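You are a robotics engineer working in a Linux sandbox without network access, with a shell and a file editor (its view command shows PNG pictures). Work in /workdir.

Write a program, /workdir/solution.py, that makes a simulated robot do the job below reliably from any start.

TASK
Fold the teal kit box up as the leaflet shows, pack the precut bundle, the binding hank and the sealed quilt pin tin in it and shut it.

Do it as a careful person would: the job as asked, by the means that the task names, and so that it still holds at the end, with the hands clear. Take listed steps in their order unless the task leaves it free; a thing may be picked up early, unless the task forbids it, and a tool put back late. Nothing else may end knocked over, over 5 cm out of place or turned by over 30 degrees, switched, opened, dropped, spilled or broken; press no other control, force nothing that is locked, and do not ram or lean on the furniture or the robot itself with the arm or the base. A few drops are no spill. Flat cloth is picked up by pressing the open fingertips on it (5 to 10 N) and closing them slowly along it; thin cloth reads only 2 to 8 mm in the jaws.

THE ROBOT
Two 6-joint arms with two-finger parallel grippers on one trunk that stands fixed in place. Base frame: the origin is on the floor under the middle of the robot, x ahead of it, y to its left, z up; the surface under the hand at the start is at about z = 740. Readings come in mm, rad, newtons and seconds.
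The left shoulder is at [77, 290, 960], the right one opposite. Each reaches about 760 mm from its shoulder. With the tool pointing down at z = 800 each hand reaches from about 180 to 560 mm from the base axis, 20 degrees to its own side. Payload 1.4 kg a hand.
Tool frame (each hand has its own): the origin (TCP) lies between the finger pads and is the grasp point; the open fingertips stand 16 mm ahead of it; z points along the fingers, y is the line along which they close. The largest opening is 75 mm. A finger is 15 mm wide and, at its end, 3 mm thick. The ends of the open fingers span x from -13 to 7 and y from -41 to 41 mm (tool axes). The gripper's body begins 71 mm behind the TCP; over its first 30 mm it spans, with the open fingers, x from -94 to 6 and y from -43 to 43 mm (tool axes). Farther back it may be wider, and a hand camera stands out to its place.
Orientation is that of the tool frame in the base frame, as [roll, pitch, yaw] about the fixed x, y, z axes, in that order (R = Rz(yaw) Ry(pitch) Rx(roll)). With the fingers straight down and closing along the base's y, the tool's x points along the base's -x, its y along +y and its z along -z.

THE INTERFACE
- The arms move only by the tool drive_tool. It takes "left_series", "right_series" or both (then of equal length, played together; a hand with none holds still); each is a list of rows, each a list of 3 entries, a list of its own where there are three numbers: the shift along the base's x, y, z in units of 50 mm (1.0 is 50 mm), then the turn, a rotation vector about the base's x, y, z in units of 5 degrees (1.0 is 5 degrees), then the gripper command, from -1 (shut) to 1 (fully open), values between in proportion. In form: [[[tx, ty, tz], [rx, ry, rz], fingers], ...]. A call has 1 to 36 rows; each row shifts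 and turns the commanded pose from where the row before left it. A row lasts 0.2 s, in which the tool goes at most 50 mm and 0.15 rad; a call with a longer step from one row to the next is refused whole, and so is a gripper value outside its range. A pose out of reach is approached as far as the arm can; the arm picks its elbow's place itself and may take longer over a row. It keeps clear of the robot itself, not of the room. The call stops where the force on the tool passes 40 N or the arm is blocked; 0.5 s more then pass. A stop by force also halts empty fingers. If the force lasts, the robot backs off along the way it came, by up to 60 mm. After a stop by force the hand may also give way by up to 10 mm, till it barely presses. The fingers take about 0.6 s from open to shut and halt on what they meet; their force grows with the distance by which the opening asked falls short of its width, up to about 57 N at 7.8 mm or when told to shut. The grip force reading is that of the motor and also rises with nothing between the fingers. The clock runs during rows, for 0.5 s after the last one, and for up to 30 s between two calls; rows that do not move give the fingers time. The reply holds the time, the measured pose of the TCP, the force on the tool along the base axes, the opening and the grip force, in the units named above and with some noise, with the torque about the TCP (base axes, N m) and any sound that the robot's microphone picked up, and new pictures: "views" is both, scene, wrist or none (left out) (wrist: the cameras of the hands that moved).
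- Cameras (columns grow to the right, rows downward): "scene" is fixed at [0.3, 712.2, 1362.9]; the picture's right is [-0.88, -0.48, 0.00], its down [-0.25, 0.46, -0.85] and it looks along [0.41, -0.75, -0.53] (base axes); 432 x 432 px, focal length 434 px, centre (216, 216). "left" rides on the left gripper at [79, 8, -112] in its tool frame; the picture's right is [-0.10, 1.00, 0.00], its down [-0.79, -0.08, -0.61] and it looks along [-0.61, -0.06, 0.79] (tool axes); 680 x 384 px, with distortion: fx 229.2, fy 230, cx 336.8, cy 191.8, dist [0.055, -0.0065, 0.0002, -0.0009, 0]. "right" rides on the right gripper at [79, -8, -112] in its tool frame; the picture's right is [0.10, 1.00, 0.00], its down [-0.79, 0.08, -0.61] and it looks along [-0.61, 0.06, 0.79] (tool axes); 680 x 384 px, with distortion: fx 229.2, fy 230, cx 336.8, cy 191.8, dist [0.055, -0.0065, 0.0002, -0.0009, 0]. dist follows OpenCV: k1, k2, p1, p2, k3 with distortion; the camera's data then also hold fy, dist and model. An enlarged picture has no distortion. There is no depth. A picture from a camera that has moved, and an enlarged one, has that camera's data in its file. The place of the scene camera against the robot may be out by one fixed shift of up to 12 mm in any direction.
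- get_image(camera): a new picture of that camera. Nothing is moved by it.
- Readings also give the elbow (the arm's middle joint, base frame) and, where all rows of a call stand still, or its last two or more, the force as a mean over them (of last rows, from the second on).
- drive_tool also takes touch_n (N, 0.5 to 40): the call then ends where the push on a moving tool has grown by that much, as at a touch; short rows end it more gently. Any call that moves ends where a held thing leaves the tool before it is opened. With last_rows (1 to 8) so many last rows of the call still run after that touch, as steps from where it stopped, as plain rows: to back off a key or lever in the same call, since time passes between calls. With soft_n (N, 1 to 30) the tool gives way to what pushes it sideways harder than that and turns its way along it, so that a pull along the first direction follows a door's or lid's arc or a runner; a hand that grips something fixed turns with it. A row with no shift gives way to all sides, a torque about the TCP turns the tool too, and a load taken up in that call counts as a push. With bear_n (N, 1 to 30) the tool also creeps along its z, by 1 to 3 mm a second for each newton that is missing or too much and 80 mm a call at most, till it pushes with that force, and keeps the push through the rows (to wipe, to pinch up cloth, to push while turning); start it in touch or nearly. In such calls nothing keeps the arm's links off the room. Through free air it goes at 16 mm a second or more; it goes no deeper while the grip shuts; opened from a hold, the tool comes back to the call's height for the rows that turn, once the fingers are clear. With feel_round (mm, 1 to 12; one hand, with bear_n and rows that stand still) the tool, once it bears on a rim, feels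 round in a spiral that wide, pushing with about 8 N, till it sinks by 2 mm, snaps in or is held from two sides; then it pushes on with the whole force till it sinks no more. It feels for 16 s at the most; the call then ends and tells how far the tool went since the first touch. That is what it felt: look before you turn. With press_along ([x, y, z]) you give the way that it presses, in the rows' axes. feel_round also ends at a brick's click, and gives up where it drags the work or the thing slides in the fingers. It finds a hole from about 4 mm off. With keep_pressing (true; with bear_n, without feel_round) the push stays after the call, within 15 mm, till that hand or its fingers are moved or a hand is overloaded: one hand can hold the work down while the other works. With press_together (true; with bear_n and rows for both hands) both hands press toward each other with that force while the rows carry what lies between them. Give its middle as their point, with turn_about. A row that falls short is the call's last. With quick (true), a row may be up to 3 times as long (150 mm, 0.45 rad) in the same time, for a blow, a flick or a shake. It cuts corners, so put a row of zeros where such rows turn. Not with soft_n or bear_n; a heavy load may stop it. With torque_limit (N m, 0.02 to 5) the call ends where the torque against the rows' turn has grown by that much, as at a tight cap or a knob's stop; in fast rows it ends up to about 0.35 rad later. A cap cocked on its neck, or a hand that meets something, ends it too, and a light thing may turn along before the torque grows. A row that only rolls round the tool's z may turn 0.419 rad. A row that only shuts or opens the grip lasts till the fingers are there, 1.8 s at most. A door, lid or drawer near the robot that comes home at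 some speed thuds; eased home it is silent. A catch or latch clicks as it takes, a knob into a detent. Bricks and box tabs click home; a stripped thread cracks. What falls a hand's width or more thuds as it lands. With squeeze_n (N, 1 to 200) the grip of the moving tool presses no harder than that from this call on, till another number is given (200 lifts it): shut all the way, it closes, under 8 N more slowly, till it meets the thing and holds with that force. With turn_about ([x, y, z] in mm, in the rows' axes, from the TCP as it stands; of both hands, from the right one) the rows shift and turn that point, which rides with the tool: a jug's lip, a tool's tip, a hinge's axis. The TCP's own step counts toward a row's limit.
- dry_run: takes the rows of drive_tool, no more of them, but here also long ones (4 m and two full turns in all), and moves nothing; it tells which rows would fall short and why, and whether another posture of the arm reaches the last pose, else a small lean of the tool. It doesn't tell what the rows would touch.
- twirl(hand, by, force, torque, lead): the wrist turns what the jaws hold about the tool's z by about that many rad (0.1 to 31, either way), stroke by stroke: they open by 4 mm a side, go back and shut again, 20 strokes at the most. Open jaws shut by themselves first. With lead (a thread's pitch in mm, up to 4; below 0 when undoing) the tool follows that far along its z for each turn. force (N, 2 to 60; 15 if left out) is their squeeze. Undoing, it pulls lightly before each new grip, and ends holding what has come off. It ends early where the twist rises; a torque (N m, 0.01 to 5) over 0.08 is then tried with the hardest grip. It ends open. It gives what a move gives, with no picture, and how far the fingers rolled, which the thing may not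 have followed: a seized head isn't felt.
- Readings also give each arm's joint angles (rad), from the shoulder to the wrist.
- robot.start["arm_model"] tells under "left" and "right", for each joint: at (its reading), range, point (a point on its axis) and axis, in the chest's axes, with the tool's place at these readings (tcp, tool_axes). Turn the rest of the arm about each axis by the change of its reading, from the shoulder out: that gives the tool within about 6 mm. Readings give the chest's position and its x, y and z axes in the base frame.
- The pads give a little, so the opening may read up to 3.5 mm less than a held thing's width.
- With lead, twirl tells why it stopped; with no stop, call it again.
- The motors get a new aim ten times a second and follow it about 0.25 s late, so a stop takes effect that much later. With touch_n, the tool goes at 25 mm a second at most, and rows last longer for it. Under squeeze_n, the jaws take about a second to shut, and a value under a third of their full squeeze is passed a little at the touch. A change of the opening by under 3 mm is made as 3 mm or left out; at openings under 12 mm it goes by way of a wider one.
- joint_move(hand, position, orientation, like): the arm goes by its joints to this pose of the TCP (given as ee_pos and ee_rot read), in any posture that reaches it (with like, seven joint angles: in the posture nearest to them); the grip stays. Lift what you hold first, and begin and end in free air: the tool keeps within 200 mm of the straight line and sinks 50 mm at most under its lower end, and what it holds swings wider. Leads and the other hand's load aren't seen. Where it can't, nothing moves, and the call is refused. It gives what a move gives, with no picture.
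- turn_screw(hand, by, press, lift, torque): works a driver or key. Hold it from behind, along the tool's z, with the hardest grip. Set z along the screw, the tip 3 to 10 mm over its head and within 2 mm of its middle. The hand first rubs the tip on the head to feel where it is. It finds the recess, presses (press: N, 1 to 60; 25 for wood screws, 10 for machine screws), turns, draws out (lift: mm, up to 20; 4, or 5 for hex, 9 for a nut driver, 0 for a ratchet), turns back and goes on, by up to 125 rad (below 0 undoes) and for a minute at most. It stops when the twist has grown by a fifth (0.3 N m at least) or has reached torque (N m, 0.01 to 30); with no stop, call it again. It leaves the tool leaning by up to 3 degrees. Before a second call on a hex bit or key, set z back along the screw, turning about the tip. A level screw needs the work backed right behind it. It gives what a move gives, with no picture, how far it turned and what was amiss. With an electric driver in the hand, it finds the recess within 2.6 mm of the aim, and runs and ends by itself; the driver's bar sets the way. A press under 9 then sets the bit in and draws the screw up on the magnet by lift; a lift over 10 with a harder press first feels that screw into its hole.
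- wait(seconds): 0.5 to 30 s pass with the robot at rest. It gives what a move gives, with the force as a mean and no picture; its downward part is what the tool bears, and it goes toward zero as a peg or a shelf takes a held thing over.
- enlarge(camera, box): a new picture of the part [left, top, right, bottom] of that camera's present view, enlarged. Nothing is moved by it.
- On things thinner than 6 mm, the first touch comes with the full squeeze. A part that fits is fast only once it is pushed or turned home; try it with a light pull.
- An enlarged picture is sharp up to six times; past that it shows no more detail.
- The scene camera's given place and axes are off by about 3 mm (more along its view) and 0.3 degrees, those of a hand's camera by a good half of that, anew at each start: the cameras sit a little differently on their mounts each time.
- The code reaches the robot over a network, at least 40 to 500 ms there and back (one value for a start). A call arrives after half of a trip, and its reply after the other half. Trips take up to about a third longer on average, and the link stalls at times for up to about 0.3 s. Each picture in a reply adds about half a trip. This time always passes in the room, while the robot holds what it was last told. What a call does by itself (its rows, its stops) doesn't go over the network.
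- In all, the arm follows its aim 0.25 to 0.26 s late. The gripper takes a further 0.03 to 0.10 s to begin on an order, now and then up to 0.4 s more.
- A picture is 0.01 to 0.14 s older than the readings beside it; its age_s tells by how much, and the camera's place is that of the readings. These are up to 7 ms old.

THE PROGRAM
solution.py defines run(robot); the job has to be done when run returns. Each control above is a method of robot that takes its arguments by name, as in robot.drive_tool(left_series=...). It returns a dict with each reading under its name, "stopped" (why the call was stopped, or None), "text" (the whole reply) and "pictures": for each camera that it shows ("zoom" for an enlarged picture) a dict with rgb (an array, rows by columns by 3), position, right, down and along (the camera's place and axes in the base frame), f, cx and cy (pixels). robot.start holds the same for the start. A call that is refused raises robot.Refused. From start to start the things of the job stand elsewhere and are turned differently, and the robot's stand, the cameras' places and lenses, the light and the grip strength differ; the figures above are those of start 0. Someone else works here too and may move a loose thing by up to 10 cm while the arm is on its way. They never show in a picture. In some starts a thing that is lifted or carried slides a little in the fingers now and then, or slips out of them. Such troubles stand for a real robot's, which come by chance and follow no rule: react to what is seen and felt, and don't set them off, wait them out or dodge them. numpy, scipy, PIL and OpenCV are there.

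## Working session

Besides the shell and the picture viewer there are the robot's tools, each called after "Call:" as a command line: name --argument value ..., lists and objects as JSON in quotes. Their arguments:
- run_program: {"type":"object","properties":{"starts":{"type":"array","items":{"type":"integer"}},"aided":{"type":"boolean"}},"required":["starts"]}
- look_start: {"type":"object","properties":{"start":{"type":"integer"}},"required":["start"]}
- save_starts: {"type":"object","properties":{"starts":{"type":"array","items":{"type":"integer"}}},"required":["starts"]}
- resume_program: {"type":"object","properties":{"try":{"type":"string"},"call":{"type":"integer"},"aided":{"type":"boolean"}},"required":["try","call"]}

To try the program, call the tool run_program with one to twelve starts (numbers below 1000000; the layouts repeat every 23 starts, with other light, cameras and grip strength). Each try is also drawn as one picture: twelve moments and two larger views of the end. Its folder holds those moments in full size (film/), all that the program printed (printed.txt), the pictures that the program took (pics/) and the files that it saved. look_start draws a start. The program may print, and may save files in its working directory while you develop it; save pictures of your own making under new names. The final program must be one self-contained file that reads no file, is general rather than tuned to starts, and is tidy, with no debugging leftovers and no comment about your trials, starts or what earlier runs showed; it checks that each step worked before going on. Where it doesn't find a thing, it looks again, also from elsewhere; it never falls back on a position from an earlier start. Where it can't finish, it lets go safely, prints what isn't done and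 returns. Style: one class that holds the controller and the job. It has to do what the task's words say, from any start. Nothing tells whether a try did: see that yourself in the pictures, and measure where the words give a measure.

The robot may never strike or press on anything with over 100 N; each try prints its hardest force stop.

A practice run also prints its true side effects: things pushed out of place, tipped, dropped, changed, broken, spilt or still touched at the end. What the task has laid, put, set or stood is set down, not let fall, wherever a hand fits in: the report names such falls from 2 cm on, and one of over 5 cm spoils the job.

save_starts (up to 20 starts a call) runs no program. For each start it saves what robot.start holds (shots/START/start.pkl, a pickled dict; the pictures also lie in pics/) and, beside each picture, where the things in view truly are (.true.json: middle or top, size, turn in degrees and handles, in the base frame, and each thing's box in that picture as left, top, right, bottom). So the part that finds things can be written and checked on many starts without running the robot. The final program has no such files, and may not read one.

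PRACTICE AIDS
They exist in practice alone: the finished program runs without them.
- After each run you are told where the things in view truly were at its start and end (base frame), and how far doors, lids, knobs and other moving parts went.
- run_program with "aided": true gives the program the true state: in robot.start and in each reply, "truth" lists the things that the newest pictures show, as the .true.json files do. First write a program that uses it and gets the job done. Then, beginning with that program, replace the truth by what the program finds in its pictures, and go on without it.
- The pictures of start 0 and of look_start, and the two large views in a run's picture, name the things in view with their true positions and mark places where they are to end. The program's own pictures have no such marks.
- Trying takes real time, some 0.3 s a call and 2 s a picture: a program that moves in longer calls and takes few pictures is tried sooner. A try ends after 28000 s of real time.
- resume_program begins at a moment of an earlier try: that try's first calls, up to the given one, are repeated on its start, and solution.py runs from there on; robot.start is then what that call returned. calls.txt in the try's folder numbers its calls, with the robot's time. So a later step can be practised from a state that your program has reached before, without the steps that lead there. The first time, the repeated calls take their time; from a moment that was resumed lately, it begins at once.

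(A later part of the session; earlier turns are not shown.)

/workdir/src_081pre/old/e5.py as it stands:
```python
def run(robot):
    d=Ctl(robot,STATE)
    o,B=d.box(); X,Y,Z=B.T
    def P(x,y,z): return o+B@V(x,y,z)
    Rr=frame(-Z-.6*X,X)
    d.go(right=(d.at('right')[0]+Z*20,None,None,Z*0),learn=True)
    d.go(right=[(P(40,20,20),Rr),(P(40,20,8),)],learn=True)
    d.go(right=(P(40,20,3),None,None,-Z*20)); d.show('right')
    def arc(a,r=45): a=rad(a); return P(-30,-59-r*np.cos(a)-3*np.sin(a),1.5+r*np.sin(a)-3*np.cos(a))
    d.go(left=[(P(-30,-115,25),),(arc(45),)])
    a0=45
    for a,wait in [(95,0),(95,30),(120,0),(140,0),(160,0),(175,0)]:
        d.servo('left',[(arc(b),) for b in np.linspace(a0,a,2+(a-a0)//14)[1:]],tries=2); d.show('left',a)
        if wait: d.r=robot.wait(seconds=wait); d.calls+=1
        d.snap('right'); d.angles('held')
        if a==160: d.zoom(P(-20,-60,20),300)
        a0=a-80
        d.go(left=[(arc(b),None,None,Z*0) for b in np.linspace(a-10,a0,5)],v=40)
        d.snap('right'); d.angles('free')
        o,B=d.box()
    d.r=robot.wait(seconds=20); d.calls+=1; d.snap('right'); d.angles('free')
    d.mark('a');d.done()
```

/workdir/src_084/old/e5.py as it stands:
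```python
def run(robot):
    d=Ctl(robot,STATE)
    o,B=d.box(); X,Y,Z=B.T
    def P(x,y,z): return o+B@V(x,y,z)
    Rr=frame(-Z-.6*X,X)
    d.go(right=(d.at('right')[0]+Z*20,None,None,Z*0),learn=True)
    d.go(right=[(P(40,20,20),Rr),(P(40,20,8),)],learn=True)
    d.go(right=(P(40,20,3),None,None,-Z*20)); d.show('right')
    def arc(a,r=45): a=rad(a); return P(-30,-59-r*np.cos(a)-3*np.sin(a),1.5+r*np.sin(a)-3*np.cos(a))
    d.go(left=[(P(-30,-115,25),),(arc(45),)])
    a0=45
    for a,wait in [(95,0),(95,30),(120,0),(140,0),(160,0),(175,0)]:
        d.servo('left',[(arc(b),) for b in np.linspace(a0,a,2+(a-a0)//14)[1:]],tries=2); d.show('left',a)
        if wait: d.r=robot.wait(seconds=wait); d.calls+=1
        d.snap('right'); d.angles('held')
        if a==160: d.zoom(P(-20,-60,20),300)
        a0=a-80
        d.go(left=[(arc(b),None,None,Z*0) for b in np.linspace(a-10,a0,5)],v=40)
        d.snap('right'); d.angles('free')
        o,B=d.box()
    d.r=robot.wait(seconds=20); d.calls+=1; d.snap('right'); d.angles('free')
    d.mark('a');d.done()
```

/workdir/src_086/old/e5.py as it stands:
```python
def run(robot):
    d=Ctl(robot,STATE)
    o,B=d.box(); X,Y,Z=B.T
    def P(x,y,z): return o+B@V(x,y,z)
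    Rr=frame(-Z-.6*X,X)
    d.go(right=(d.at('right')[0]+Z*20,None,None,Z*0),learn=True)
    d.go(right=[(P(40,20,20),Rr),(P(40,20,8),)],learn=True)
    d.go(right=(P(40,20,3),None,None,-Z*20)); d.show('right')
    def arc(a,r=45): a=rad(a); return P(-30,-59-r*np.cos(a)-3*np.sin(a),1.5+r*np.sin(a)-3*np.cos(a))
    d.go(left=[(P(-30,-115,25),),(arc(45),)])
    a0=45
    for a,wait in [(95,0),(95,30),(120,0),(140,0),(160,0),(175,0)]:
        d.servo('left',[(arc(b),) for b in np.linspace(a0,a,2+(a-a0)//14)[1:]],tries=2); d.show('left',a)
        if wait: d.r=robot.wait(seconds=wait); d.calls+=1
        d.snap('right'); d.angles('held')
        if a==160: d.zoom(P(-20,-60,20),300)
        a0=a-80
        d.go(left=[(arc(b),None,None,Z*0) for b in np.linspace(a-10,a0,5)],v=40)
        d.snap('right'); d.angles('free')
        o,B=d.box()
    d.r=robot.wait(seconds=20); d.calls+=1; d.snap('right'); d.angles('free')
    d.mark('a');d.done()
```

```bash
cd /workdir; cat src/d_work.py src/dev.py; cat mk.sh lg2.sh
```

```text
    # ---------------------------------------------------------------- the loose things

    def find_items(self, names, views=None):
        for name in names:
            views = views or self.overlook()
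            found = self.find_item(name, views, vec(500, 0), 800)
            if found is None:
                raise Setback(f'the {name} is not to be seen')
            self.items[name] = found

    def sight(self, hand, name, floor):
        """Looks at an item from above; tells whether it is near where it should be."""
        point = vec(*self.items[name][:2], TABLE + floor)

        def cost(q):
            return np.linalg.norm((self.camera_pose(hand, q)[0] - point) * (2, 2, 1)) + np.linalg.norm((q - self.target[hand]) * LEVER) / 8

        for q in sorted(self.viewpoints(hand, point, 30), key=cost)[:2]:
            self.travel(hand, Aim(*self.forward(hand, q), 0.0, np.zeros(3)))
            found = self.find_item(name, self.see(hand), point, 150, point[2])
            if found is not None:
                self.items[name] = found
                return True
        return False

    def locate(self, name):
        """Finds an item, wherever it has got to, and gives the hand that is to take it."""
        for _ in range(2):
            hand = 'left' if self.items[name][1] > 0 else 'right'
            self.park(OTHER[hand])
            if self.sight(hand, name, 0):
                return hand
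            self.find_items([name])
        raise Setback(f'the {name} is not to be seen from near by')

    def is_boxed(self, pose):
        return self.is_rolled('left') and (np.abs(self.in_box(vec(*pose[:2], 0))[:2]) < (90, 55)).all()

    def grasp_aim(self, grasp, height=0.0, gap=0.0):
        """The aim at which a hand holds an item; a grasp is the item's x, y and heading and the lean of the fingers."""
        ahead = turn(2, np.radians(grasp[2]))[:, 0] * 0.15 * grasp[3]
        return Aim(vec(*grasp[:2], TABLE + 5 + height) + ahead, leaning(*grasp[2:]), gap, np.zeros(3))

    def ease(self, hand, name, grasp):
        """How much room a hand and its joints have at a grasp; under 0 it will not do."""
        postures = [self.inverse(hand, *self.grasp_aim(grasp, height)[:2]) for height in (0, 45)]
        if min(map(self.joint_room, postures)) < 0.05:
            return -1
        gap = ITEMS[name].width + 16
        centres, radii = self.spheres(hand, postures[0][None], gap)
        card, furniture, _ = self.clearances(hand, postures[0][None], gap)[0]
        low = centres[0, :, 2] - radii < TABLE + 20
        others = [self.gap_to(other, pose, centres[0, low, :2]) - 8 for other, pose in self.items.items() if other != name]
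        return min(card[~low].min() + 4, furniture[~low].min() + 5, *others, 150 * min(map(self.joint_room, postures)))

    def grasp_for(self, hand, name, pose, lean):
        """The easiest grasp of an item in this pose with this lean, or None."""
        turns = range(0, 360, 15) if ITEMS[name].length == ITEMS[name].width else (0, 180)
        ease, *grasp = max((self.ease(hand, name, grasp), *grasp) for grasp in [vec(*pose, lean) + (0, 0, k, 0) for k in turns])
        return np.array(grasp) if ease > 0 else None

    @staticmethod
    def gap_to(name, pose, points):
        """How near some points come to an item in this pose."""
        local = np.abs((points - pose[:2]) @ turn(2, np.radians(pose[2]))[:2, :2])
        return np.linalg.norm(np.maximum(local - vec(*ITEMS[name][:2]) / 2, 0), axis=1).min()

    def card_room(self, coming):
        """Points of the table that the card covers or, with coming, that it and the hands will sweep until the box stands."""
        if not coming:
            axes, shifts = (part[RIM[:, 0].astype(int)] for part in self.placed_panels(self.box, {}))
            return np.einsum('nij,nj->ni', axes[:, :2, :2], RIM[:, 1:3]) + shifts[:, :2]
        poses = [self.box, ROCKING_POSE + (self.table_edge, 0, 0), WALL_POSE, SIDE_POSE]
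        poses = [a + share * pose_change(a, b) for a, b in zip(poses, poses[1:]) for share in np.linspace(0, 1, 12)]
        return np.concatenate([RIM[::4, 1:3] @ turn(2, np.radians(yaw))[:2, :2].T + (x, y) for x, y, yaw in poses] + [HAND_ROOM])

    def free_poses(self, hand, name, taken, heading=None):
        """Poses for an item that are clear of some points and of all else, the nearest first; by default it points at the arm."""
        spots = MAP[::3, ::3, :2].reshape(-1, 2)
        spots = spots[(self.room_at(spots[None])[0] > 55) & (np.abs(spots[:, 0] - self.table_edge - 230) < 175)]
        others = np.array([pose[:2] for other, pose in self.items.items() if other != name])
        for spot in sorted(spots, key=lambda spot: np.linalg.norm(spot - self.items[name][:2]))[:900]:
            pose = vec(*spot, np.degrees(np.arctan2(spot[1] - 300 * SIDE[hand], spot[0] - 60)) if heading is None else heading)
            if self.gap_to(name, pose, others) > 70 and self.gap_to(name, pose, taken) > 28:
                yield pose

    def pull_in(self, hand, name):
        """Drags an item, with the fingertips on its top, to where it can be taken."""
        start = self.items[name]
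        for goal in self.free_poses(hand, name, self.card_room(False), start[2]):
            way = goal - start
            if np.linalg.norm(way) > 40 and any(all(self.grasp_for(hand, name, start + share * way, lean) is not None
                                                    for share in (0.7, 1)) for lean in (40, 15, 0)):
                first, last = (vec(*(start + share * way)[:2], TABLE + 17) for share in (0, 1.3))
                rest = Aim(first + 25 * UP, self.steep(hand, first, 28), 20.0, np.zeros(3))
                self.travel(hand, rest)
                self.move(40, **{hand: [rest._replace(tip=first + 2 * UP), rest._replace(tip=first, force=-4 * UP),
                                        rest._replace(tip=last, force=-4 * UP + 2 * unit(last - first))]})
                self.items[name] = goal
                return self.withdraw(hand, (0, 0, 35))
        raise Setback(f'there is no room for the {name}')

    def pick(self, hand, name, grasp):
        floor, width = 3 * self.is_boxed(grasp), ITEMS[name].width
        self.travel(hand, self.grasp_aim(grasp, 85 if floor else 45, width + 20.0))
        self.settle(hand)
        found = grasp if floor else self.find_item(name, self.see(hand), grasp, 60)
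        if found is None or np.linalg.norm(found[:2] - grasp[:2]) > 16:
            raise Setback(f'the {name} is no longer where it was')
        self.move(50, free=True, **{hand: self.grasp_aim(grasp, floor + 20, width + 20.0)})
        self.settle(hand)
        self.move(30, **{hand: self.grasp_aim(grasp, floor, width + 20.0)})
        if not width - 10 < self.grip(hand, 0.0, 15) < width + 4:
            raise Setback(f'the {name} is not between the fingers')
        self.note('picked', hand)

    def set_down(self, hand, name, grasp, floor=0.0):
        self.move(50, free=True, **{hand: self.grasp_aim(grasp, floor + 8)})
        self.settle(hand)
        self.move(20, **{hand: self.grasp_aim(grasp, floor)._replace(force=-2 * UP)})
        self.note('down', hand)
        self.grip(hand, ITEMS[name].width + 14.0)
        self.items[name] = grasp[:3]
        self.withdraw(hand, (0, 0, 85 if floor else 45))

    def carry(self, hand, name, grasp, way, goal, floor=0.0):
        """Takes an item along a way of aims to a goal; where it cannot get there, it is put back."""
        self.pick(hand, name, grasp)
        lifted = self.grasp_aim(grasp, 85 if self.is_boxed(grasp) else 35)
        try:
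            self.move(**{hand: lifted})
            self.travel(hand, way[0])
            self.move(free=True, **{hand: way})
        except Setback:
            if self.reading[hand + '_gripper_width'] > ITEMS[name].width - 10:
                self.travel(hand, lifted)
                self.set_down(hand, name, grasp, 3 * self.is_boxed(grasp))
            raise
        self.set_down(hand, name, goal, floor)

    def put_aside(self, name, hand=None):
        """Sets an item down out of the way, and so that it can be taken for packing."""
        hand, taken = hand or self.locate(name), self.card_room(not self.is_rolled('left'))
        grasps = [grasp for lean in (40, 28, 15, 0, 46) if (grasp := self.grasp_for(hand, name, self.items[name], lean)) is not None]
        if not grasps:
            return self.pull_in(hand, name)
        for pose in self.free_poses(hand, name, taken):
            if self.ease(hand, name, vec(*pose, 40)) > 8:
                for grasp in grasps:
                    if self.ease(hand, name, goal := vec(*pose, grasp[3])) > 0:
                        return self.carry(hand, name, grasp, [self.grasp_aim(goal, 35)], goal)
        raise Setback(f'there is no room for the {name}')

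    def pack(self, name):
        self.let_go_box()
        hand = self.locate(name)
        grasp = self.grasp_for(hand, name, self.items[name], 40)
        if grasp is None:
            return self.put_aside(name, hand)
        x, y, floor = ITEMS[name].place
        goal, *over = (vec(*self.aim(vec(*spot, 0), DOWN).tip[:2], self.box[2] + 90, 40)
                       for spot in ((x, y), (-175 * SIDE[hand], -25), (x, -25), (x, y)))
        self.carry(hand, name, grasp, [self.grasp_aim(pose, 80) for pose in over[2 * self.is_boxed(grasp):]], goal, floor)
        if not self.sight(hand, name, floor):
            raise Setback(f'the {name} is not in the box')
        self.look(hand, box=(5, 5, 3), stay=True)
        miss = self.in_box(vec(*self.items[name][:2], 0))[:2] - (x, y)
        self.log('miss', miss, wrap(self.items[name][2] - self.box[2] - 90, 180))
        if (np.abs(miss) < (14, 57 - ITEMS[name].length / 2)).all():
            self.packed.append(name)

    # ---------------------------------------------------------------- the job

    def survey(self):
        self.box = None
        for hand in SIDE:
            self.park(hand)
        views = self.see('left', 'right', 'scene')
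        self.find_blank(views)
        self.box = self.fit(views[2:], {}, (10, 10, 4), 0.1).box
        self.calibrate()
        self.find_table_edge(self.look('left', 'right', stay=True))

    def map_table(self):
        views = self.overlook()
        self.map_clutter(views)
        self.find_items(ITEMS, views)

    def steps(self):
        """What is still to do, in order, going by what was last seen."""
        fold = self.fold
        if self.table_edge is None:
            yield 'find the blank', self.survey
        if len(self.items) < len(ITEMS):
            yield 'find the things to pack', self.map_table
        if fold['back'] < 15:
            for name, pose in self.items.items():
                if self.gap_to(name, pose, self.card_room(True)) < 12 and self.tries[f'put the {name} aside'] < 4:
                    yield f'put the {name} aside', partial(self.put_aside, name)
            yield 'start the front and the back wall', self.start_walls
        if fold['back'] < 82 and fold['front'] < 45:
            yield 'fold the back wall up', self.finish_back_wall
        if fold['front'] < 65:
            yield 'fold the front wall up', self.fold_front_wall
        for side in 'right', 'left':
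            if not self.is_rolled(side):
                for wall in 'back', 'front':
                    if fold[f'{side} {wall} ear'] < 72:
                        yield f'fold the {side} {wall} ear in', partial(self.fold_ear, side, wall)
                yield f'roll the {side} wall', partial(self.fold_side, side)
        for name in ITEMS:
            if name not in self.packed:
                yield f'pack the {name}', partial(self.pack, name)
        if self.opening() > 7.5:
            for side in SIDE:
                if fold[f'{side} wing'] < 80:
                    yield f'fold the {side} wing', partial(self.fold_wing, side)
            if fold['tuck'] < 55:
                yield 'fold the tuck', self.bend_tuck
            yield 'shut the lid', self.shut_lid

    def let_go(self):
        """Takes both hands off whatever they touch and to their own sides."""
        with suppress(Setback):
            self.let_go_box()
        for hand in SIDE:
            with suppress(Setback):
                self.withdraw(hand, (0, 0, 0))
                if hand in self.gripping:
                    self.grip(hand, min(self.reading[hand + '_gripper_width'] + 20, 75.0))
                self.back_out(hand)
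        for hand in SIDE:
            with suppress(Setback):
                self.park(hand)

    def work(self):
        lost = False
        for step, action in iter(lambda: next(self.steps(), None), None):
            self.tries[step] += 1
            if self.tries[step] > 6:
                break
            try:
                if lost and self.table_edge:
                    self.look('left', 'right', box=(15, 15, 8), doubts={name: 9 for name in PANELS if name != 'base'})
                    self.tries[step] -= 1
                    lost = False
                else:
                    self.begin(step)
                    action()
            except Setback as setback:
                print(f'While trying to {step}: {setback}.')
                self.let_go()
                lost = True
        self.let_go()
        left = [step for step, _ in self.steps()]
        print(f"Not done: {', '.join(left)}." if left else 'The box is folded, packed and shut.')


import pickle, base64, time, traceback, builtins
from PIL import Image
np.set_printoptions(precision=1, suppress=True, linewidth=200)
TRUE={'front wall':'front','back wall':'back','lid':'lid','tuck flap':'tuck'}
for s_ in SIDE:
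    for a_,b_ in (('front ear','front ear'),('back ear','back ear'),('outer wall','outer'),('wall top','top'),('inner wall','inner'),('lid wing','wing')): TRUE[f'{s_} {a_}']=f'{s_} {b_}'
def print(*a,**k):
    with open('log.txt','a') as f: builtins.print(*a,file=f,**k)
    if LOUD or str(a[0]).startswith(('While','Not done','The box')): builtins.print(*[str(x)[:110] for x in a] if not LOUD else a,**k)
LOUD=False
class Stop(Exception): pass
class Dev(KitBoxPacker):
    def __init__(s,robot):
        s.adrift=set(SIDE); s.gripping=set(); s.clicks=0; s.calls=0; s.n=0; s.T={}; s.tfold={}; s.tbox=None; s.scene_cam=None; s.fresh=set(); s.k=0
        s.tries=Counter(); s.locked=set(); s.holder=None; s.items={}; s.packed=[]; s.clutter=np.full(MAP.shape[:2],999,np.float32)
        if STATE:
            import zlib; raw=base64.b64decode(STATE); s.robot=robot; s.reading=robot.start; s.__dict__.update(pickle.loads(zlib.decompress(raw) if raw[0]==0x78 else raw)); s.fold.setdefault('base',0.); s.clutter=s.clutter.astype(np.float32)
            if not s.locked:
                for side in SIDE:
                    if s.is_rolled(side): s.lock({f'{side} {panel}': 90 for panel in ('outer', 'front ear', 'back ear')} | {f'{side} top': 85, f'{side} inner': 94})
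                    if s.fold[f'{side} wing']>=80: s.lock({f'{side} wing':92})
                if all(map(s.is_rolled,SIDE)): s.lock({'front':89.5,'back':90})
        else:
            KitBoxPacker.__init__(s,robot); s.tfold=dict(s.fold); s.scene_cam={k:v for k,v in robot.start['pictures']['scene'].items() if k!='rgb'}
        s.take(robot.start); s.marks=[]; s.setbacks=0
    def log(s,*a): print(*a)
    def take(s,r):
        if r.get('truth') and r.get('pictures'): s.fresh={TRUE.get(t['name'].replace('teal kit box ','')) for t in r['truth']}|s.fresh
        elif not r.get('pictures'): s.fresh=set()
        for t in r.get('truth') or []:
            n=t['name'].replace('teal kit box ','').replace('sealed quilt ',''); old=s.T.get(n); s.T[n]=t
            if n in TRUE: s.tfold[TRUE[n]]=t['now']
            if n=='teal kit box': s.tbox=vec(*t['centre'][:2],t['yaw'])
            if n in ITEMS and old and np.abs(np.subtract(old['centre'],t['centre'])).max()>3: print('  moved',n,old['centre'],t['centre'],t['yaw'],t['tilt'])
    def call(s,tool,**a):
        r=KitBoxPacker.call(s,tool,**a); s.calls+=1; s.take(r)
        extra=[l for l in r['text'].split('\n') if l and not l.startswith(('left_','right_','left joints','right joints','chest','clock','truth','stops so far'))]
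        if extra and tool in('drive_tool','wait'): print('  >>',extra)
        for cam,p in (r.get('pictures') or {}).items():
            s.n+=1; Image.fromarray(p['rgb']).save(f'p{s.n:03d}_{cam}.png')
            if cam!='zoom': pickle.dump({'pic':p,'cam':cam,'reading':{k:v for k,v in s.reading.items() if k not in('pictures','truth')},'bias':dict(s.bias),'lead':{h:v.copy() for h,v in s.lead.items()},'mounts':s.mounts,'gap':dict(s.gap),'box':s.box,'fold':dict(s.fold),'tbox':s.tbox,'tfold':dict(s.tfold),'T':dict(s.T),'seen':[t['name'] for t in r.get('truth') or []]},open(f'p{s.n:03d}_{cam}.pkl','wb'))
        return r
    def begin(s,step):
        import zlib; s.k+=1; st={k:v for k,v in s.__dict__.items() if k not in('robot','reading')}; st['clutter']=s.clutter.astype(np.int16)
        open(f'state_{s.calls}.txt','w').write(base64.b64encode(zlib.compress(pickle.dumps(st))).decode()); print(f'===== {step} @{s.calls} t={s.reading["clock"]:.0f} p{s.n}'); s.marks.append(f'{abbr(step.replace(" the",""))}@{s.calls}')
        if UNTIL and UNTIL in step: raise Stop
    def let_go(s):
        if traceback.format_exc()[:4]!='None': print('  at',' < '.join(f'{f.name}:{f.lineno}' for f in traceback.extract_tb(__import__('sys').exc_info()[2])[:0:-1])); s.setbacks+=1
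        if s.setbacks>MOST: raise Stop
        KitBoxPacker.let_go(s)
    def show(s,h,tag=''):
        a=s.aimed(h); B=s.box_frame()[1]; print(f"{tag} {h[0]} p={s.in_box(s.tip(h)).round()} err={(s.tip(h)-a.tip)@B} F={a.force@B} w={s.reading[h+'_gripper_width']}")
    def trace(s,h,a,extra,off):
        B=s.box_frame()[1]; o=OTHER[h]
        if TRACE: print('   ',s.in_box(a.tip).round(),'e',(s.tip(h)-a.tip)@B,'F%.1f+%.1f'%(np.linalg.norm(a.force),extra),(off@B).round(),s.in_box(s.tip(o)).round())
        if TRACE==2: s.zoom(tag='   ')
    def angles(s,tag=''):
        print(tag,f'p{s.n}',s.tbox,s.T['teal kit box'].get('tilt') or '',' '.join(f"{abbr(n)}={v:.0f}{'' if n in s.fresh else '?'}" for n,v in s.tfold.items() if abs(v-SHOWN.get(n,0))>1.5)); SHOWN.update({n:v for n,v in s.tfold.items() if abs(v-SHOWN.get(n,0))>1.5})
    def zoom(s,p=(0,20,50),size=380,tag=None):
        c=s.scene_cam; d=s.aim(vec(*p),DOWN).tip-c['position']; u=216+c['f']*vec(d@c['right'],d@c['down'])/(d@c['along']); k=int(size/2*c['f']/np.linalg.norm(d)); u=np.clip(u,k,432-k).astype(int)
        s.call('enlarge',camera='scene',box=[int(u[0]-k),int(u[1]-k),int(u[0]+k),int(u[1]+k)])
        if tag and s.tbox is not None: s.angles(tag)
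    def look(s,*cams,**k):
        v=KitBoxPacker.look(s,*cams,**k); ds=k.get('doubts') or {}
        print(f'look p{s.n}',s.box,s.tbox is not None and pose_change(s.tbox,s.box),' '.join(f"{abbr(n)}={s.fold[n]:.0f}/{s.tfold.get(n,0):.0f}" for n in s.fold if (n in ds and len(ds)<9) or (s.tbox is not None and abs(s.fold[n]-s.tfold.get(n,0))>5)))
        return v
    def find_item(s,name,*a):
        f=KitBoxPacker.find_item(s,name,*a); t=s.T.get(name)
        if t and f is not None: print('      off',f[:2]-t['centre'][:2],round(wrap(f[2]-t['yaw']-90,180)),f'p{s.n}')
        return f
    def note(s,tag,hand=None):
        if hand: s.show(hand,tag)
        if ZOOM: s.zoom(tag='   ' if hand else tag)
    def go(s,action=None):
        try: (action or s.work)()
        except Stop: pass
        except Exception as e:
            print(traceback.format_exc()); builtins.print('CRASH',repr(e)[:200])
            if getattr(s,'DRY',0): raise
        builtins.print(*s.marks[-MARKS:])
Aided=Dev
def abbr(n): return ''.join(w[0] for w in n.split()) if ' ' in n else n
SHOWN={}; ZOOM=True; TRACE=True; UNTIL=None; MOST=4; MARKS=1
#!/bin/bash
# mk.sh exp.py [statefile]
cd /workdir
{ cat src/[a-d]_*.py; if [ -n "$2" ]; then echo "STATE='$(cat $2)'"; else echo "STATE=None"; fi; cat src/dev.py $1; } > solution.py && python3 -m py_compile solution.py
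#!/bin/bash
/workdir/lg.sh "$@" | grep -v moved | tr '\n' '~' | sed 's/~ p/ p/g' | tr '~' '\n'
```

```bash
cd /workdir; sed -n 118,142p src/b_arm.py; cat src/c_see.py
```

```text
        start = self.joints(hand) if free else loaded(self.target[hand], self.force[hand])
        wanted = np.array([start] + [loaded(q, force) for q, _, force in path])
        commands, heading = wanted[1:].copy(), np.zeros(6, int)
        if free:
            self.lead[hand] = np.clip(self.command[hand] - start, *self.lag[hand])
        for j in range(6):
            way = np.sign(np.diff(wanted[:, j]))
            cuts = [0] + [i for i in range(1, len(way)) if way[i] != way[i - 1]] + [len(way)]
            for a, b in zip(cuts, cuts[1:]):
                run = wanted[b, j] - wanted[a, j]
                if abs(run) > (0.0015 if j < 3 else 0.003):
                    heading[j] = np.sign(run)
                    self.lead[hand][j] = self.lag[hand][int(run > 0), j]
                commands[a:b, j] += self.lead[hand][j]
        return np.clip(commands, LIMITS[:, 0] + 0.005, LIMITS[:, 1] - 0.005), heading

    def play(self, paths, free=False, **options):
        """Drives paths of (joints, gap, force) of equal length; free moves also teach the joints' friction."""
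        plans = {hand: self.motor_aims(hand, path, free) for hand, path in paths.items()}
        rows, states = {hand: [] for hand in paths}, {hand: [] for hand in paths}
        now = {hand: self.command[hand] for hand in paths}
        for i in range(len(next(iter(paths.values())))):
            ends = {hand: self.chain(hand, np.array([now[hand], plans[hand][0][i]]))[2:] for hand in paths}
            parts = 1 + int(max(max(np.linalg.norm(p[1] - p[0]) / 45, np.linalg.norm(twist(r[1], r[0])) / 0.135)

    # ---------------------------------------------------------------- seeing the card

    def mount(self, hand):
        """The place and axes of a hand's camera from its fingertips, as the robot gives them."""
        picture = (self.robot.start.get('pictures') or {}).get(hand) or self.call('get_image', camera=hand)['pictures'][hand]
        tool = Rotation.from_euler('xyz', self.reading[hand + '_ee_rot']).as_matrix()
        axes = np.column_stack([picture[key] for key in ('right', 'down', 'along')])
        return (np.array(picture['position']) - self.reading[hand + '_ee_pos']) @ tool - TIP, tool.T @ axes

    def camera_pose(self, hand, q, bias=None):
        bias = self.bias[hand] if bias is None else bias
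        tip, tool = self.forward(hand, q, bias)
        return tip + tool @ (self.mounts[hand][0] + bias[10:13]), tool @ spin(bias[13:]) @ self.mounts[hand][1]

    def see(self, *cameras):
        views = []
        for camera in cameras:
            for _ in range(4):
                before = [self.joints(hand) for hand in SIDE if hand == camera]
                picture = self.call('get_image', camera=camera)['pictures'][camera]
                if not before or np.abs(self.joints(camera) - before[0]).max() < 0.0025:
                    break
                self.call('wait', seconds=0.5)
            views.append(self.view(camera, picture))
        return views

    def view(self, camera, picture):
        """A picture without distortion, with how teal each pixel is and which ones the arms hide."""
        rgb, focal, centre = picture['rgb'], picture['f'], vec(picture['cx'], picture['cy']) - 0.5
        hidden = np.zeros(rgb.shape[:2], np.uint8)
        if picture.get('dist') is not None:
            ideal = np.array([[focal, 0, centre[0]], [0, focal, centre[1]], [0, 0, 1]])
            lens = ideal + np.diag([0, picture['fy'] - focal, 0])
            rgb, inside = (cv2.undistort(image, lens, np.array(picture['dist'], float), None, ideal) for image in (rgb, hidden + 9))
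            hidden = cv2.dilate((inside < 9).astype(np.uint8), np.ones((5, 5)))
        if camera in SIDE:
            place, axes = self.camera_pose(camera, self.joints(camera))
        else:
            place, axes = np.array(picture['position']), np.column_stack([picture[key] for key in ('right', 'down', 'along')])
        red, green, blue = np.moveaxis(cv2.GaussianBlur(rgb.astype(np.float32), (0, 0), 0.6), -1, 0)
        teal = (np.minimum(green, 1.15 * blue) - red) / (green + 14)
        view = View(camera, rgb, teal, hidden, place, axes, focal, centre)
        hidden[self.arms_in(view, {hand: self.joints(hand) for hand in SIDE}) & (teal < 0.2)] = 1
        return view

    def arms_in(self, view, postures):
        arms = np.zeros(view.hidden.shape, np.uint8)
        for hand, q in postures.items():
            centres, radii = self.spheres(hand, q[None], self.gap[hand])
            for pixel, depth, radius in zip(*project(view, centres[0]), radii + (6 if hand == view.camera else 14)):
                if depth > 1.3 * radius and np.abs(pixel).max() < 3000:
                    cv2.circle(arms, tuple(pixel.astype(int).tolist()), int(view.focal * radius / depth), 1, -1)
        return arms > 0

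    def placed_panels(self, box, folds):
        """Rotations and shifts, stacked, that take the flat panels to their places in the base frame."""
        origin, frame = self.box_frame(box)
        axes, shifts = map(np.array, zip(*self.panel_frames(folds).values()))
        return frame @ axes, origin + shifts @ frame.T

    @staticmethod
    def faces_seen(view, axes, shifts):
        """For each panel the height in the flat blank of the face that is turned to the camera."""
        return 3.0 * (np.einsum('ij,ij->i', view.place - shifts, axes[..., 2]) > 1.5)

    def silhouette(self, view, axes, shifts, scale=1):
        mask = np.zeros([size // scale for size in view.hidden.shape], np.uint8)
        for panel, turned, shift, face in zip(PANELS.values(), axes, shifts, self.faces_seen(view, axes, shifts)):
            corners = panel.outline @ turned[:, :2].T + shift + face * turned[:, 2]
            depth = (corners - view.place) @ view.axes[:, 2] - 15
            if depth.min() < 0:
                cut = [[a] * bool(da > 0) + [a + (b - a) * da / (da - db)] * bool(da * db < 0)
                       for a, b, da, db in zip(corners, np.roll(corners, -1, 0), depth, np.roll(depth, -1) + 1e-9)]
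                corners = np.array(sum(cut, []))
            if len(corners):
                pixels = (project(view, corners)[0] + 0.5) / scale - 0.5
                cv2.fillPoly(mask, [np.round(pixels * 8).astype(np.int32)], 1, shift=3)
        return mask

    def edges_seen(self, view, axes, shifts, mask):
        """The points of the rim that a view should show, given the box's silhouette in it.

        Against the room they show as the teal's edge (width 0), against other card as the stripe of the cut.
        """
        panel, numbers = RIM[:, 0].astype(int), np.arange(len(PANELS))[:, None]
        eyes = np.einsum('ij,ijk->ik', view.place - shifts, axes)
        flat = np.column_stack([RIM[:, 1:3], self.faces_seen(view, axes, shifts)[panel]])
        steps = flat, flat + RIM[:, [4, 3, 3]] * (-1, 1, 0), flat + RIM[:, [3, 4, 4]] * (1, 1, 0), flat * (1, 1, -1) + 3 * UP
        points = np.einsum('nij,knj->kni', axes[panel], np.array(steps)) + shifts[panel]
        (pixel, ahead, beyond, behind), depth = project(view, points)
        normal = (ahead - pixel)[:, ::-1] * (1, -1)
        normal *= (np.sign(((beyond - pixel) * normal).sum(1)) / (np.linalg.norm(normal, axis=1) + 1e-9))[:, None]
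        width = np.maximum(((behind - pixel) * normal).sum(1), 0)
        across = pixel[:, None] + normal[:, None] * (vec(-4, -2, 2, 4) + np.outer(width, (0, 0, 1, 1)))[..., None]
        scale = len(view.hidden) / len(mask)
        card = sample(mask, (across + 0.5) / scale - 0.5) > 0
        stripe = card.all(1) & (width > 0.9) & (RIM[:, 5] > 0)
        border = (card == (1, 1, 0, 0)).all(1) & (view.rgb is None or sample(view.rgb, across[:, 1]).max(-1) > 14)
        shown = np.flatnonzero((stripe | border) & (depth[0] > 30) & ~sample(view.hidden, across, 1).any(1))
        rays = (np.where(stripe[:, None], points[3] + 2 * (points[2] - points[0]), points[0])[shown] - view.place) @ axes
        share = (1.5 - eyes[:, 2:]) / (rays[..., 2] + 1e-9)
        met = (panel_at(eyes[:, None, :2] + share[..., None] * rays[..., :2]) == numbers) & (numbers != panel[shown])
        shown = shown[~(met & (share > 0) & (share < 1 - 1 / depth[0, shown])).any(0)]
        flat[stripe, 2] = 1.5
        width *= stripe
        return Edges(*(part[shown] for part in (panel, flat, pixel + normal * width[:, None] / 2, normal, width)))

    @staticmethod
    def match_edges(view, edges, span):
        """The edges that the picture shows within span pixels, moved to where it shows them."""
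        offsets = np.arange(-span, span + 0.1, 0.25)
        line = edges.pixel[:, None] + edges.normal[:, None] * offsets[:, None]
        side = (edges.normal * np.where(edges.width, 1.8 + edges.width / 2, 1)[:, None])[:, None]
        along = (edges.normal[:, ::-1] * (1, -1) * edges.width[:, None])[:, None]
        inner, outer = sample(view.teal, line - side, np.nan), sample(view.teal, line + side, np.nan)
        middle = sum(sample(view.teal, line + k * along + j * side, np.nan) for k in (-0.7, 0, 0.7) for j in (-0.25, 0.25)) / 6
        drop = np.where(edges.width[:, None], np.minimum(inner, outer) - middle, inner - outer)
        drop = np.nan_to_num(drop) * (sample(view.hidden, line, 1) == 0)
        best = np.arange(len(drop)), np.argmax(drop * np.exp(-0.5 * (offsets / span) ** 2), 1)
        return Edges(*(part[drop[best] > 0.12] for part in edges._replace(pixel=line[best])))

    def fit(self, views, doubts, box_doubt, camera_doubt=1.5, spans=(8, 5, 3, 3), start=None):
        """Fits the box's pose, the creases named in doubts and the cameras' poses to the edges in the pictures.

        Doubts are in mm and degrees. It sets out from start, a pose and creases, or from what is known.
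        A view without a picture is taken to show what it should.
        """
        pose, angles = start or (self.box, self.fold)
        camera_doubts = np.repeat([camera_doubt, camera_doubt / 300], 3)
        scale = np.concatenate([box_doubt, list(doubts.values())] + [camera_doubts] * len(views))
        first = 3 + len(doubts)

        def unpack(x):
            x = x * scale
            return (pose + x[:3], {name: angles[name] + change for name, change in zip(doubts, x[3:])},
                    [nudged(view, change) for view, change in zip(views, x[first:].reshape(-1, 6))])

        def misfits(x):
            box, folds, cameras = unpack(x)
            axes, shifts = self.placed_panels(box, folds)
            return np.concatenate([
                ((project(view, np.einsum('nij,nj->ni', axes[panel], flat) + shifts[panel])[0] - pixel) * normal).sum(1)
                for view, (panel, flat, pixel, normal, _) in zip(cameras, matches)])

        x = np.zeros(len(scale))
        for span in spans:
            box, folds, cameras = unpack(x)
            placed = self.placed_panels(box, folds)
            expected = [self.edges_seen(view, *placed, self.silhouette(view, *placed)) for view in cameras]
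            matches = [edges if view.teal is None else self.match_edges(view, edges, span) for view, edges in zip(cameras, expected)]
            here = misfits(x)
            slopes = np.column_stack([(misfits(x + 1e-3 * step) - here) / 1e-3 for step in np.eye(len(x))])
            change = np.zeros(len(x))
            for width in span * vec(1, 0.5, 0.25, 0.17, 0.17):
                weighted = slopes.T / (1 + ((here + slopes @ change) / width) ** 2) / (0.5 * span) ** 2
                change = -np.linalg.solve(weighted @ slopes + np.eye(len(x)), weighted @ here + x)
            x = x + change
        spread = np.sqrt(np.diag(np.linalg.inv(weighted @ slopes + np.eye(len(x))))) * scale
        found = np.concatenate([edges.panel for edges in matches])[np.abs(misfits(x)) < 1.5]
        counts = (np.bincount(panels, minlength=len(PANELS)) for panels in (found, np.concatenate([edges.panel for edges in expected])))
        return Fit(*unpack(x), spread[:first], *counts)

    @staticmethod
    def evidence(view):
        """For each pixel: 1 where it shows the card, -1 where it does not and 0 where it is dark, hidden or may be print."""
        teal = cv2.morphologyEx(view.teal, cv2.MORPH_CLOSE, np.ones((5, 5)))
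        lit = np.clip((view.rgb.max(-1) - 10.0) / 25, 0, 1).astype(np.float32)
        lit[binary_fill_holes(teal > 0.25)] = 0
        return np.clip((teal - 0.22) / 0.08, -lit, 1) * (view.hidden == 0)

    def search(self, views, doubts, box_doubt):
        """Tries out poses and creases, one at a time, for those that cover the teal and the stripes of the cuts best."""
        shrunk = [cv2.resize(self.evidence(view), None, fx=0.25, fy=0.25, interpolation=cv2.INTER_AREA) for view in views]
        stripes = []
        for view in views:
            thin = cv2.morphologyEx(cv2.GaussianBlur(view.teal, (0, 0), 0.8), cv2.MORPH_BLACKHAT, np.ones((11, 11)))
            stripes.append(np.maximum(1 - cv2.distanceTransform((thin < 0.25).astype(np.uint8), cv2.DIST_L2, 3) / 6, 0) - 0.4)
        start, scale = np.r_[self.box, [self.fold[name] for name in doubts]], np.r_[box_doubt, list(doubts.values())]

        def cover(x):
            placed, total = self.placed_panels(x[:3], dict(zip(doubts, x[3:]))), -2 * (((x - start) / scale) ** 2).sum()
            for view, teal, stripe in zip(views, shrunk, stripes):
                mask = self.silhouette(view, *placed, 4)
                total += (mask * teal).sum()
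                if doubts:
                    edges = self.edges_seen(view, *placed, mask)
                    total += sample(stripe, edges.pixel) @ np.minimum(edges.width, 3)
            return total

        steps = list(np.diag(scale))
        for k, name in enumerate(doubts, 3):
            if PANELS[name].parent in doubts and PANELS[name].axis == PANELS[PANELS[name].parent].axis:
                parent = 3 + list(doubts).index(PANELS[name].parent)
                steps.append(min(scale[k], scale[parent]) * (np.eye(len(scale))[parent] - np.eye(len(scale))[k]))
        x = start
        for share in (3, 2, 0.8, 0.3):
            for step in sorted(steps, key=lambda step: -step.max() * (share < 3 or not step[:3].any())):
                count = 1 + 2 * int(np.clip(share * step.max() / 5, 2, 20))
                x = max((x + t * step for t in np.linspace(-share, share, count)), key=cover)
        return x[:3], self.fold | dict(zip(doubts, x[3:]))

    def find_blank(self, views):
        """Slides and turns the flat blank's shape over the teal as it lies on the table."""
        cell, half = 5, 60
        grid = np.stack(np.meshgrid(np.arange(-30, 1000, cell), np.arange(-650, 650, cell), TABLE + 3.0), -1)[:, :, 0]
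        teal = 0
        for view in views:
            pixel, depth = project(view, grid)
            teal = teal + sample(self.evidence(view), pixel) * (depth > 30)
        found = []
        for yaw in range(-180, 180, 4):
            shape = np.zeros((2 * half + 1,) * 2, np.float32)
            for panel in PANELS.values():
                cv2.fillPoly(shape, [np.round(panel.outline @ turn(2, np.radians(yaw))[:2, :2].T / cell + half).astype(np.int32)], 1)
            _, score, _, (column, row) = cv2.minMaxLoc(cv2.matchTemplate(teal.astype(np.float32), shape, cv2.TM_CCORR))
            found.append((score / shape.sum(), *grid[row + half, column + half, :2], yaw))
        if max(found)[0] < 0.3:
            raise Setback('the blank is not to be seen')
        self.box = np.array(max(found)[1:])

    def find_table_edge(self, views):
        """The table's front edge runs along y; it is where the pictures change most from one x to the next."""
        xs, change = np.arange(190.0, 390), 0
        grid = np.stack(np.meshgrid(xs, np.arange(-380.0, 500, 8), TABLE), -1)[:, :, 0]
        for view in views:
            pixel, depth = project(view, grid)
            plain = (sample(view.hidden, pixel, 1) == 0) & (depth > 30) & (sample(view.teal, pixel) < 0.15)
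            shade = np.log(sample(view.rgb, pixel) + 12.0)
            steps = np.minimum(np.linalg.norm(shade[:, 6:] - shade[:, :-6], axis=-1), 1.5)
            change = change + (steps * (plain[:, 6:] & plain[:, :-6])).sum(0)
        self.table_edge = xs[3 + np.argmax(change)]

    def survey_poses(self, hand, count):
        """Postures of an arm, as unlike as may be, in which its camera sees the blank from near by."""
        middle, options = self.aim(vec(0, 50, 0), DOWN).tip, []
        for _ in range(4000):
            tip = self.random.uniform((280, -100, 815), (590, 240, 890)) * (1, SIDE[hand], 1)
            axes = turn(2, self.random.uniform(-1.3, 1.3)) @ self.natural(hand, tip, *self.random.uniform((0, -100), (58, 100)))
            sight = unit(middle - tip - axes @ self.mounts[hand][0])
            if sight @ axes @ self.mounts[hand][1] @ unit((0, -0.2, 1)) > 0.88 and sight[2] < -0.55:
                q = self.inverse(hand, tip, axes)
                if self.joint_room(q) > 0.12 and self.clearances(hand, q[None], 0).min() > 35:
                    options.append(q)
        poses = sorted(options, key=lambda q: self.camera_pose(hand, q)[1][2, 2])[:1]
        while 0 < len(poses) < count:
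            poses.append(max(options, key=lambda q: min(np.linalg.norm((q - p) * (3, 3, 3, 1.5, 1.5, 1)) for p in poses)))
        return poses[:1] + sorted(poses[1:], key=lambda q: q[5])

    def calibrate(self):
        """Learns how each arm's true pose differs from its readings, from pictures of the flat blank."""
        guess, sightings = self.box.copy(), {hand: [] for hand in SIDE}
        scale = np.r_[7, 7, 1, BIAS_DOUBT, BIAS_DOUBT]

        def misfits(x):
            origin, frame = self.box_frame(guess + x[:3] * scale[:3])
            rows = [np.zeros((0, 6))]
            for hand, bias in zip(SIDE, (x * scale)[3:].reshape(2, -1)):
                if sightings[hand]:
                    q, places, axes = map(np.array, zip(*sightings[hand]))
                    place, turned = self.camera_pose(hand, q, bias)
                    swing = twist(frame @ axes, turned)
                    rows.append(np.hstack([origin + places @ frame.T - place + np.cross(swing, 150 * turned[..., 2]), 200 * swing]))
            return np.concatenate(rows)

        x = np.zeros(len(scale))
        for hand in SIDE:
            for q in self.survey_poses(hand, 11):
                self.travel(hand, Aim(*self.forward(hand, q), 0.0, np.zeros(3)))
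                views = self.see(hand)
                self.box = self.search(views, {}, (15, 15, 4))[0]
                fit = self.fit(views, {}, (0.01,) * 3, 25, (20, 14, 10, 7, 4, 3, 3))
                if fit.found.sum() > max(90, 0.75 * fit.expected.sum()):
                    view, = fit.views
                    sightings[hand].append((self.joints(hand), self.in_box(view.place), self.box_frame()[1].T @ view.axes))
                    x = least_squares(lambda x: np.r_[misfits(x).ravel(), x], x, loss='soft_l1', f_scale=1.5, max_nfev=8).x
                    self.bias = dict(zip(SIDE, (x * scale)[3:].reshape(2, -1)))
                self.box = guess + x[:3] * scale[:3]
            self.park(hand)
        errors = np.linalg.norm(misfits(x), axis=1)
        self.log('calibrated', [len(s) for s in sightings.values()], np.sort(errors), self.box, self.bias)
        if min(map(len, sightings.values())) < 6 or np.percentile(errors, 80) > 5:
            raise Setback('the pictures of the blank do not agree')

    def viewpoints(self, hand, point, count):
        """Postures of an arm, picked at random, in which its camera has a point in view ahead of the fingers."""
        options = []
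        for _ in range(150 * count):
            heading, dip, roll, far = self.random.uniform((-180, 42, -110, 200), (180, 88, 110, 350))
            sight = leaning(heading, 90 - dip, roll)
            axes = sight @ turn(1, np.radians(18))
            q = self.inverse(hand, point - far * sight[:, 2] - axes @ self.mounts[hand][0], axes)
            if self.joint_room(q) > 0.12 and self.clearances(hand, q[None], self.gap[hand]).min() > 50:
                options.append(q)
            if len(options) == count:
                break
        return options

    def take_stand(self, hand, doubts, box_doubt, earlier):
        """Moves a hand to where its picture will tell most about the box, beyond what earlier views tell."""
        middles = [axes[:, :2] @ panel.outline.mean(0) + shift
                   for (name, panel), axes, shift in zip(PANELS.items(), *self.placed_panels(self.box, {}))
                   if name == 'base' or name in doubts]

        def imagined(q):
            view = View(hand, None, None, np.zeros((340, 620), np.uint8), *self.camera_pose(hand, q), 229, vec(310, 170))
            return view._replace(hidden=self.arms_in(view, self.target | {hand: q}).astype(np.uint8))

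        def cost(q):
            fit = self.fit(earlier + [imagined(q)], doubts, box_doubt, spans=(4,))
            repeats = sum(np.exp(-np.linalg.norm(view.place - fit.views[-1].place) / 80) for view in earlier)
            return np.log(fit.spread ** 2 + 1).sum() + np.linalg.norm((q - self.target[hand]) * LEVER) / 800 + 3 * repeats

        for q in sorted(self.viewpoints(hand, np.mean(middles, 0), 30), key=cost)[:3]:
            with suppress(Setback):
                return self.travel(hand, Aim(*self.forward(hand, q), self.gap[hand], np.zeros(3)))

    @staticmethod
    def unsure(fit, doubts):
        """The creases in much doubt that a fit has not settled."""
        shares = dict(zip(PANELS, (fit.found + 1) / (fit.expected + 1)))
        return [name for name, spread in zip(doubts, fit.spread[3:]) if doubts[name] >= 10 and (spread > 4 or shares[name] < 0.6)]

    def match(self, views, doubts, box_doubt, guess):
        """Fits to some views, from a guess of the creases; where the first one is poor, the search is widened."""
        known, self.fold, fits = self.fold, self.fold | guess, []
        lifted = [name for name, (axes, _) in self.panel_frames({'base': 0}).items() if axes[2, 2] < 0.997]
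        doubts = doubts | {name: 4 for name in lifted if name not in doubts and name not in self.locked}
        for widen in (1, 3):
            start = self.search(views, {name: min(widen * doubt, 45) for name, doubt in doubts.items() if widen * doubt > 4},
                                widen * np.array(box_doubt))
            fits.append(self.fit(views, doubts, box_doubt, start=start))
            if fits[-1].found.sum() > 0.87 * fits[-1].expected.sum() and not self.unsure(fits[-1], doubts):
                break
        self.fold = known
        return fits

    def look(self, *hands, box=(6, 6, 3), doubts=None, stay=False, rival=None):
        """Brings the pose of the box and its creases up to date, with the cameras of free hands.

        Doubts say how far off they may be, and rival how else the creases may stand. The hands go from one viewpoint
        to another until the pictures agree; with stay, the first pictures are taken from where they are.
        """
        views, doubts = [], {name: doubt for name, doubt in (doubts or {}).items() if name not in self.locked}
        for attempt in range(4):
            for hand in hands:
                if attempt or not stay:
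                    self.take_stand(hand, doubts, box, views)
                views += self.see(hand)
            fits = self.match(views, doubts, box, {}) + (self.match(views, doubts, box, rival) if rival else [])
            fit = max(fits, key=lambda fit: fit.found.sum() - 0.6 * fit.expected.sum())
            agrees = fit.found.sum() > max(60, (0.8 - 0.05 * attempt) * fit.expected.sum()) and fit.spread[:3].max() < 2.5
            self.log('  seen', *(f'{it.found.sum()}/{it.expected.sum()}' for it in fits), fit.spread[:3 + len(doubts)], self.unsure(fit, doubts))
            if agrees and (attempt > 1 or not self.unsure(fit, doubts)):
                self.box = vec(*fit.box[:2], wrap(fit.box[2]))
                self.fold.update(fit.folds)
                return views
        raise Setback('the box is not to be made out in the pictures')

    def lock(self, folds):
        """Takes some creases to stay at these angles from now on."""
        self.fold.update(folds)
        self.locked.update(folds)
```

```bash
cd /workdir; cat tmp/sides.py; python3 tmp/sides.py 080 086; cat src/e5.py; cat lg.sh; ls runs/086_start5 | head -30
```

```text
import re,glob,sys
for f in sorted(sum([glob.glob(f'runs/{r}_start*/log.txt') for r in sys.argv[1:]],[])):
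    t=open(f).read()
    for blk in re.split(r'===== ',t):
        if not blk.startswith('roll the'): continue
        L=blk.split('\n'); out=[]; st={}
        for i,l in enumerate(L):
            m=re.match(r'(low|pinch|press)(?: \[.*?\])? [lr] p=\[(.*?)\].*w=([\d.]+)',l)
            if 'click' in l: out.append('C'*l.count('click'))
            elif '>>' in l: out.append('!')
            for k,v in re.findall(r'\b(back|front|[lr]t|[lr]i|[lr]o)=(-?\d+)(?![\d/])',l): st[k]=v
            if m:
                for k,v in re.findall(r'\b(back|front|[lr]t|[lr]i|[lr]o)=(-?\d+)(?![\d/])',L[i+1]): st[k]=v
                p=[round(float(x)) for x in m[2].split()]; s=blk[9]
                out.append(f"{m[1][:2]}({abs(p[0])},{p[1]},{p[2]}){st.get(s+'t')}" if m[1]!='low' else f"lo {st.get(s+'t')}/{st.get(s+'i')}")
        print(f[5:-8],blk[9],' '.join(out).replace('pr(','('))
080_start0 r lo 88/68 pi(93,18,24)78 (93,18,23)78 (94,16,20)78 CC (96,15,16)80 (93,13,12)82 (93,12,10)90
080_start0 l lo 99/59 pi(95,18,22)71 (95,17,19)71 (94,16,17)71 (96,13,11)72 (94,18,11)75 CC (93,17,11)83
080_start13 r lo 94/61 pi(86,18,25)70 (89,17,22)70 (87,16,21)71 CC (88,14,15)81 (92,11,9)81 (90,9,6)89
080_start13 l lo 99/58 pi(92,19,25)70 (92,16,22)70 (91,16,20)72 (92,14,14)80 (92,15,12)80 (89,16,13)84 (89,14,10)88
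080_start14 r lo 72/84 pi(89,18,24)70 (91,19,21)70 (89,17,20)70 (90,17,15)70 (90,20,11)72 (88,18,11)75 CC (86,17,8)81
080_start14 l lo 93/67 pi(93,21,27)70 (94,19,23)70 (93,17,21)70 (94,16,15)80 (94,16,13)80 (92,14,12)82 (91,12,8)90
080_start17 r lo 90/67 pi(90,18,23)70 (89,16,19)70 (89,15,16)70 (90,14,13)70 (90,13,11)72 (86,9,9)79 (86,8,6)79
080_start17 l lo 98/59 pi(91,17,24)74 (92,17,22)74 (91,16,21)74 CC (93,14,14)80 (95,10,9)80 (95,8,7)80
080_start9 r lo 87/68 pi(90,20,26)69 (91,19,24)69 (91,19,23)71 (93,16,16)80 (91,21,16)80 (91,18,12)80 (90,16,9)88
080_start9 l lo 99/56 pi(92,20,27)70 (93,18,23)76 (92,17,21)76 CC (94,14,14)81 (93,13,13)84 (92,11,9)90
086_start1 r lo 99/56 pi(91,19,24)70 (93,17,20)71 (91,16,19)71 CC (92,15,14)80 (93,27,20)80 (91,26,17)86 (90,26,15)90
086_start1 l lo 99/56 pi(88,17,24)70 (91,16,21)76 (89,15,19)76 CC (90,14,16)81 (92,27,19)81 (91,28,17)89 (91,27,16)89
086_start10 r lo 97/62 pi(94,18,23)70 (93,16,20)70 (93,15,17)70 (94,13,13)70 (94,13,12)73 CC (93,28,20)80
086_start10 l lo 99/57 pi(94,20,24)70 (95,18,21)70 (95,18,20)70 (96,16,14)75 CC (95,16,13)80 (93,27,21)80 (91,26,17)90 (91,26,17)90
086_start12 r lo 99/58 pi(89,18,24)70 (89,16,21)75 (88,15,19)75 CC (89,13,14)80 (90,28,22)80 (89,27,18)89 (88,27,17)89
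086_start12 l lo 99/60 pi(94,18,24)75 (94,16,20)75 (93,15,18)75 (94,13,13)76 (93,18,12)79 CC (93,27,21)81 (90,26,18)90 (90,26,16)90
086_start16 r lo 99/58 pi(90,19,24)70 (92,18,21)71 (91,17,19)71 (92,15,13)80 (91,18,12)80 (89,28,21)80 (87,27,19)89 (86,27,17)89
086_start16 l lo 99/56 pi(92,19,25)70 (93,16,20)74 (92,15,17)74 CC (92,14,15)81 (96,27,19)81 (94,26,16)84 (93,26,13)90
086_start3 r lo 98/58 pi(90,18,25)69 (89,16,21)71 (89,15,19)71 CC (90,13,13)81 (93,28,19)81 (90,27,16)86 (89,26,13)89
086_start3 l lo 99/58 pi(90,18,24)69 (92,17,21)72 (91,15,18)72 CC (92,14,14)80 (92,28,22)80 (90,28,19)89 (89,27,17)89
086_start4 r lo 78/78 pi(91,19,24)70 (92,19,23)70 (93,18,22)70 (95,17,17)72 (93,22,16)74 (93,28,21)74 CC (91,28,20)81
086_start4 l lo 99/57 pi(89,18,24)70 (91,18,21)71 (89,16,19)71 CC (89,15,15)80 (91,27,20)80 (90,27,17)89 (89,27,15)89
086_start5 r lo 71/88 pi(93,19,24)71 (92,18,20)71 (92,16,17)71 (93,14,13)71 (93,15,11)71 (87,28,23)62 (84,28,20)81 (84,27,17)87
086_start5 l lo 26/73 pi(77,51,69)38 ! ! (61,49,57)34 ! (59,49,46)25 ! (59,48,39)25 ! (60,49,35)25 (65,37,36)28 (67,36,29)28 (66,37,23)30
086_start6 r lo 76/84 pi(89,19,25)69 (91,18,21)69 (90,17,19)69 (91,15,14)69 (91,18,14)69 (87,29,23)64 (86,29,20)76 (85,29,17)90
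086_start6 l lo 54/98 pi(88,20,29)54 (89,20,22)58 (88,20,12)60 (89,18,10)62 (88,19,10)64 (82,28,22)54 (80,27,18)74 (80,26,15)79
class X(Dev):
    def press_side(s,side):
        def g(gap,sq,tag=''):
            w=s.grip(side,gap,sq); builtins.print('grip',round(gap,1),sq,'->',w,s.reading[side+'_grip_force'],round(s.reading['clock'],1)); s.zoom(tag='   '); return w
        w=s.reading[side+'_gripper_width']
        g(0.5,6); g(0.0,30); g(w-3,6); w=g(0.0,30); g(w-1,200); w=g(0.0,30); g(w-0.3,6)
        for force in (6,12,18,24):
            aim, = s.rolling(side, [(-94.5, 18, 21 - 0.7 * force, 0, 48, 0, 0, 0)])
            with suppress(Setback): s.move(20, **{side: aim._replace(gap=s.gap[side], force=force * s.box_frame()[1] @ (0, 0.3, -1))})
            s.note('press %s %s' % (s.reading[side + '_contact_force'],s.reading[side+'_grip_force']), side)
        raise Stop
def run(robot):
    X(robot).go()
#!/bin/bash
# lg.sh rundir firstpattern [count of steps] [-t]
awk -v a="$2" -v n="${3:-1}" '/^=====/{if(p&&++c>=n)exit; if(!p&&$0~a)p=1} p{print}' /workdir/runs/$1/log.txt | { if [ "$4" = -t ]; then cat; else grep -v '^    \[.*\] e '; fi; } | grep -v '^resync\|^       [lr]\|^  File\|^    ~\|^Trace' | sed 's/  */ /g;s/\[ /[/g;s/\. / /g;s/\.\]/]/g' | cut -c1-${W:-140}
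calls.txt
film
film.png
log.txt
p001_left.pkl
p001_left.png
p002_right.pkl
p002_right.png
p003_scene.pkl
p003_scene.png
p004_left.pkl
p004_left.png
p005_left.pkl
p005_left.png
p006_left.pkl
p006_left.png
p007_left.pkl
p007_left.png
p008_left.pkl
p008_left.png
p009_left.pkl
p009_left.png
p010_left.pkl
p010_left.png
p011_left.pkl
p011_left.png
p012_left.pkl
p012_left.png
p013_left.pkl
p013_left.png
```

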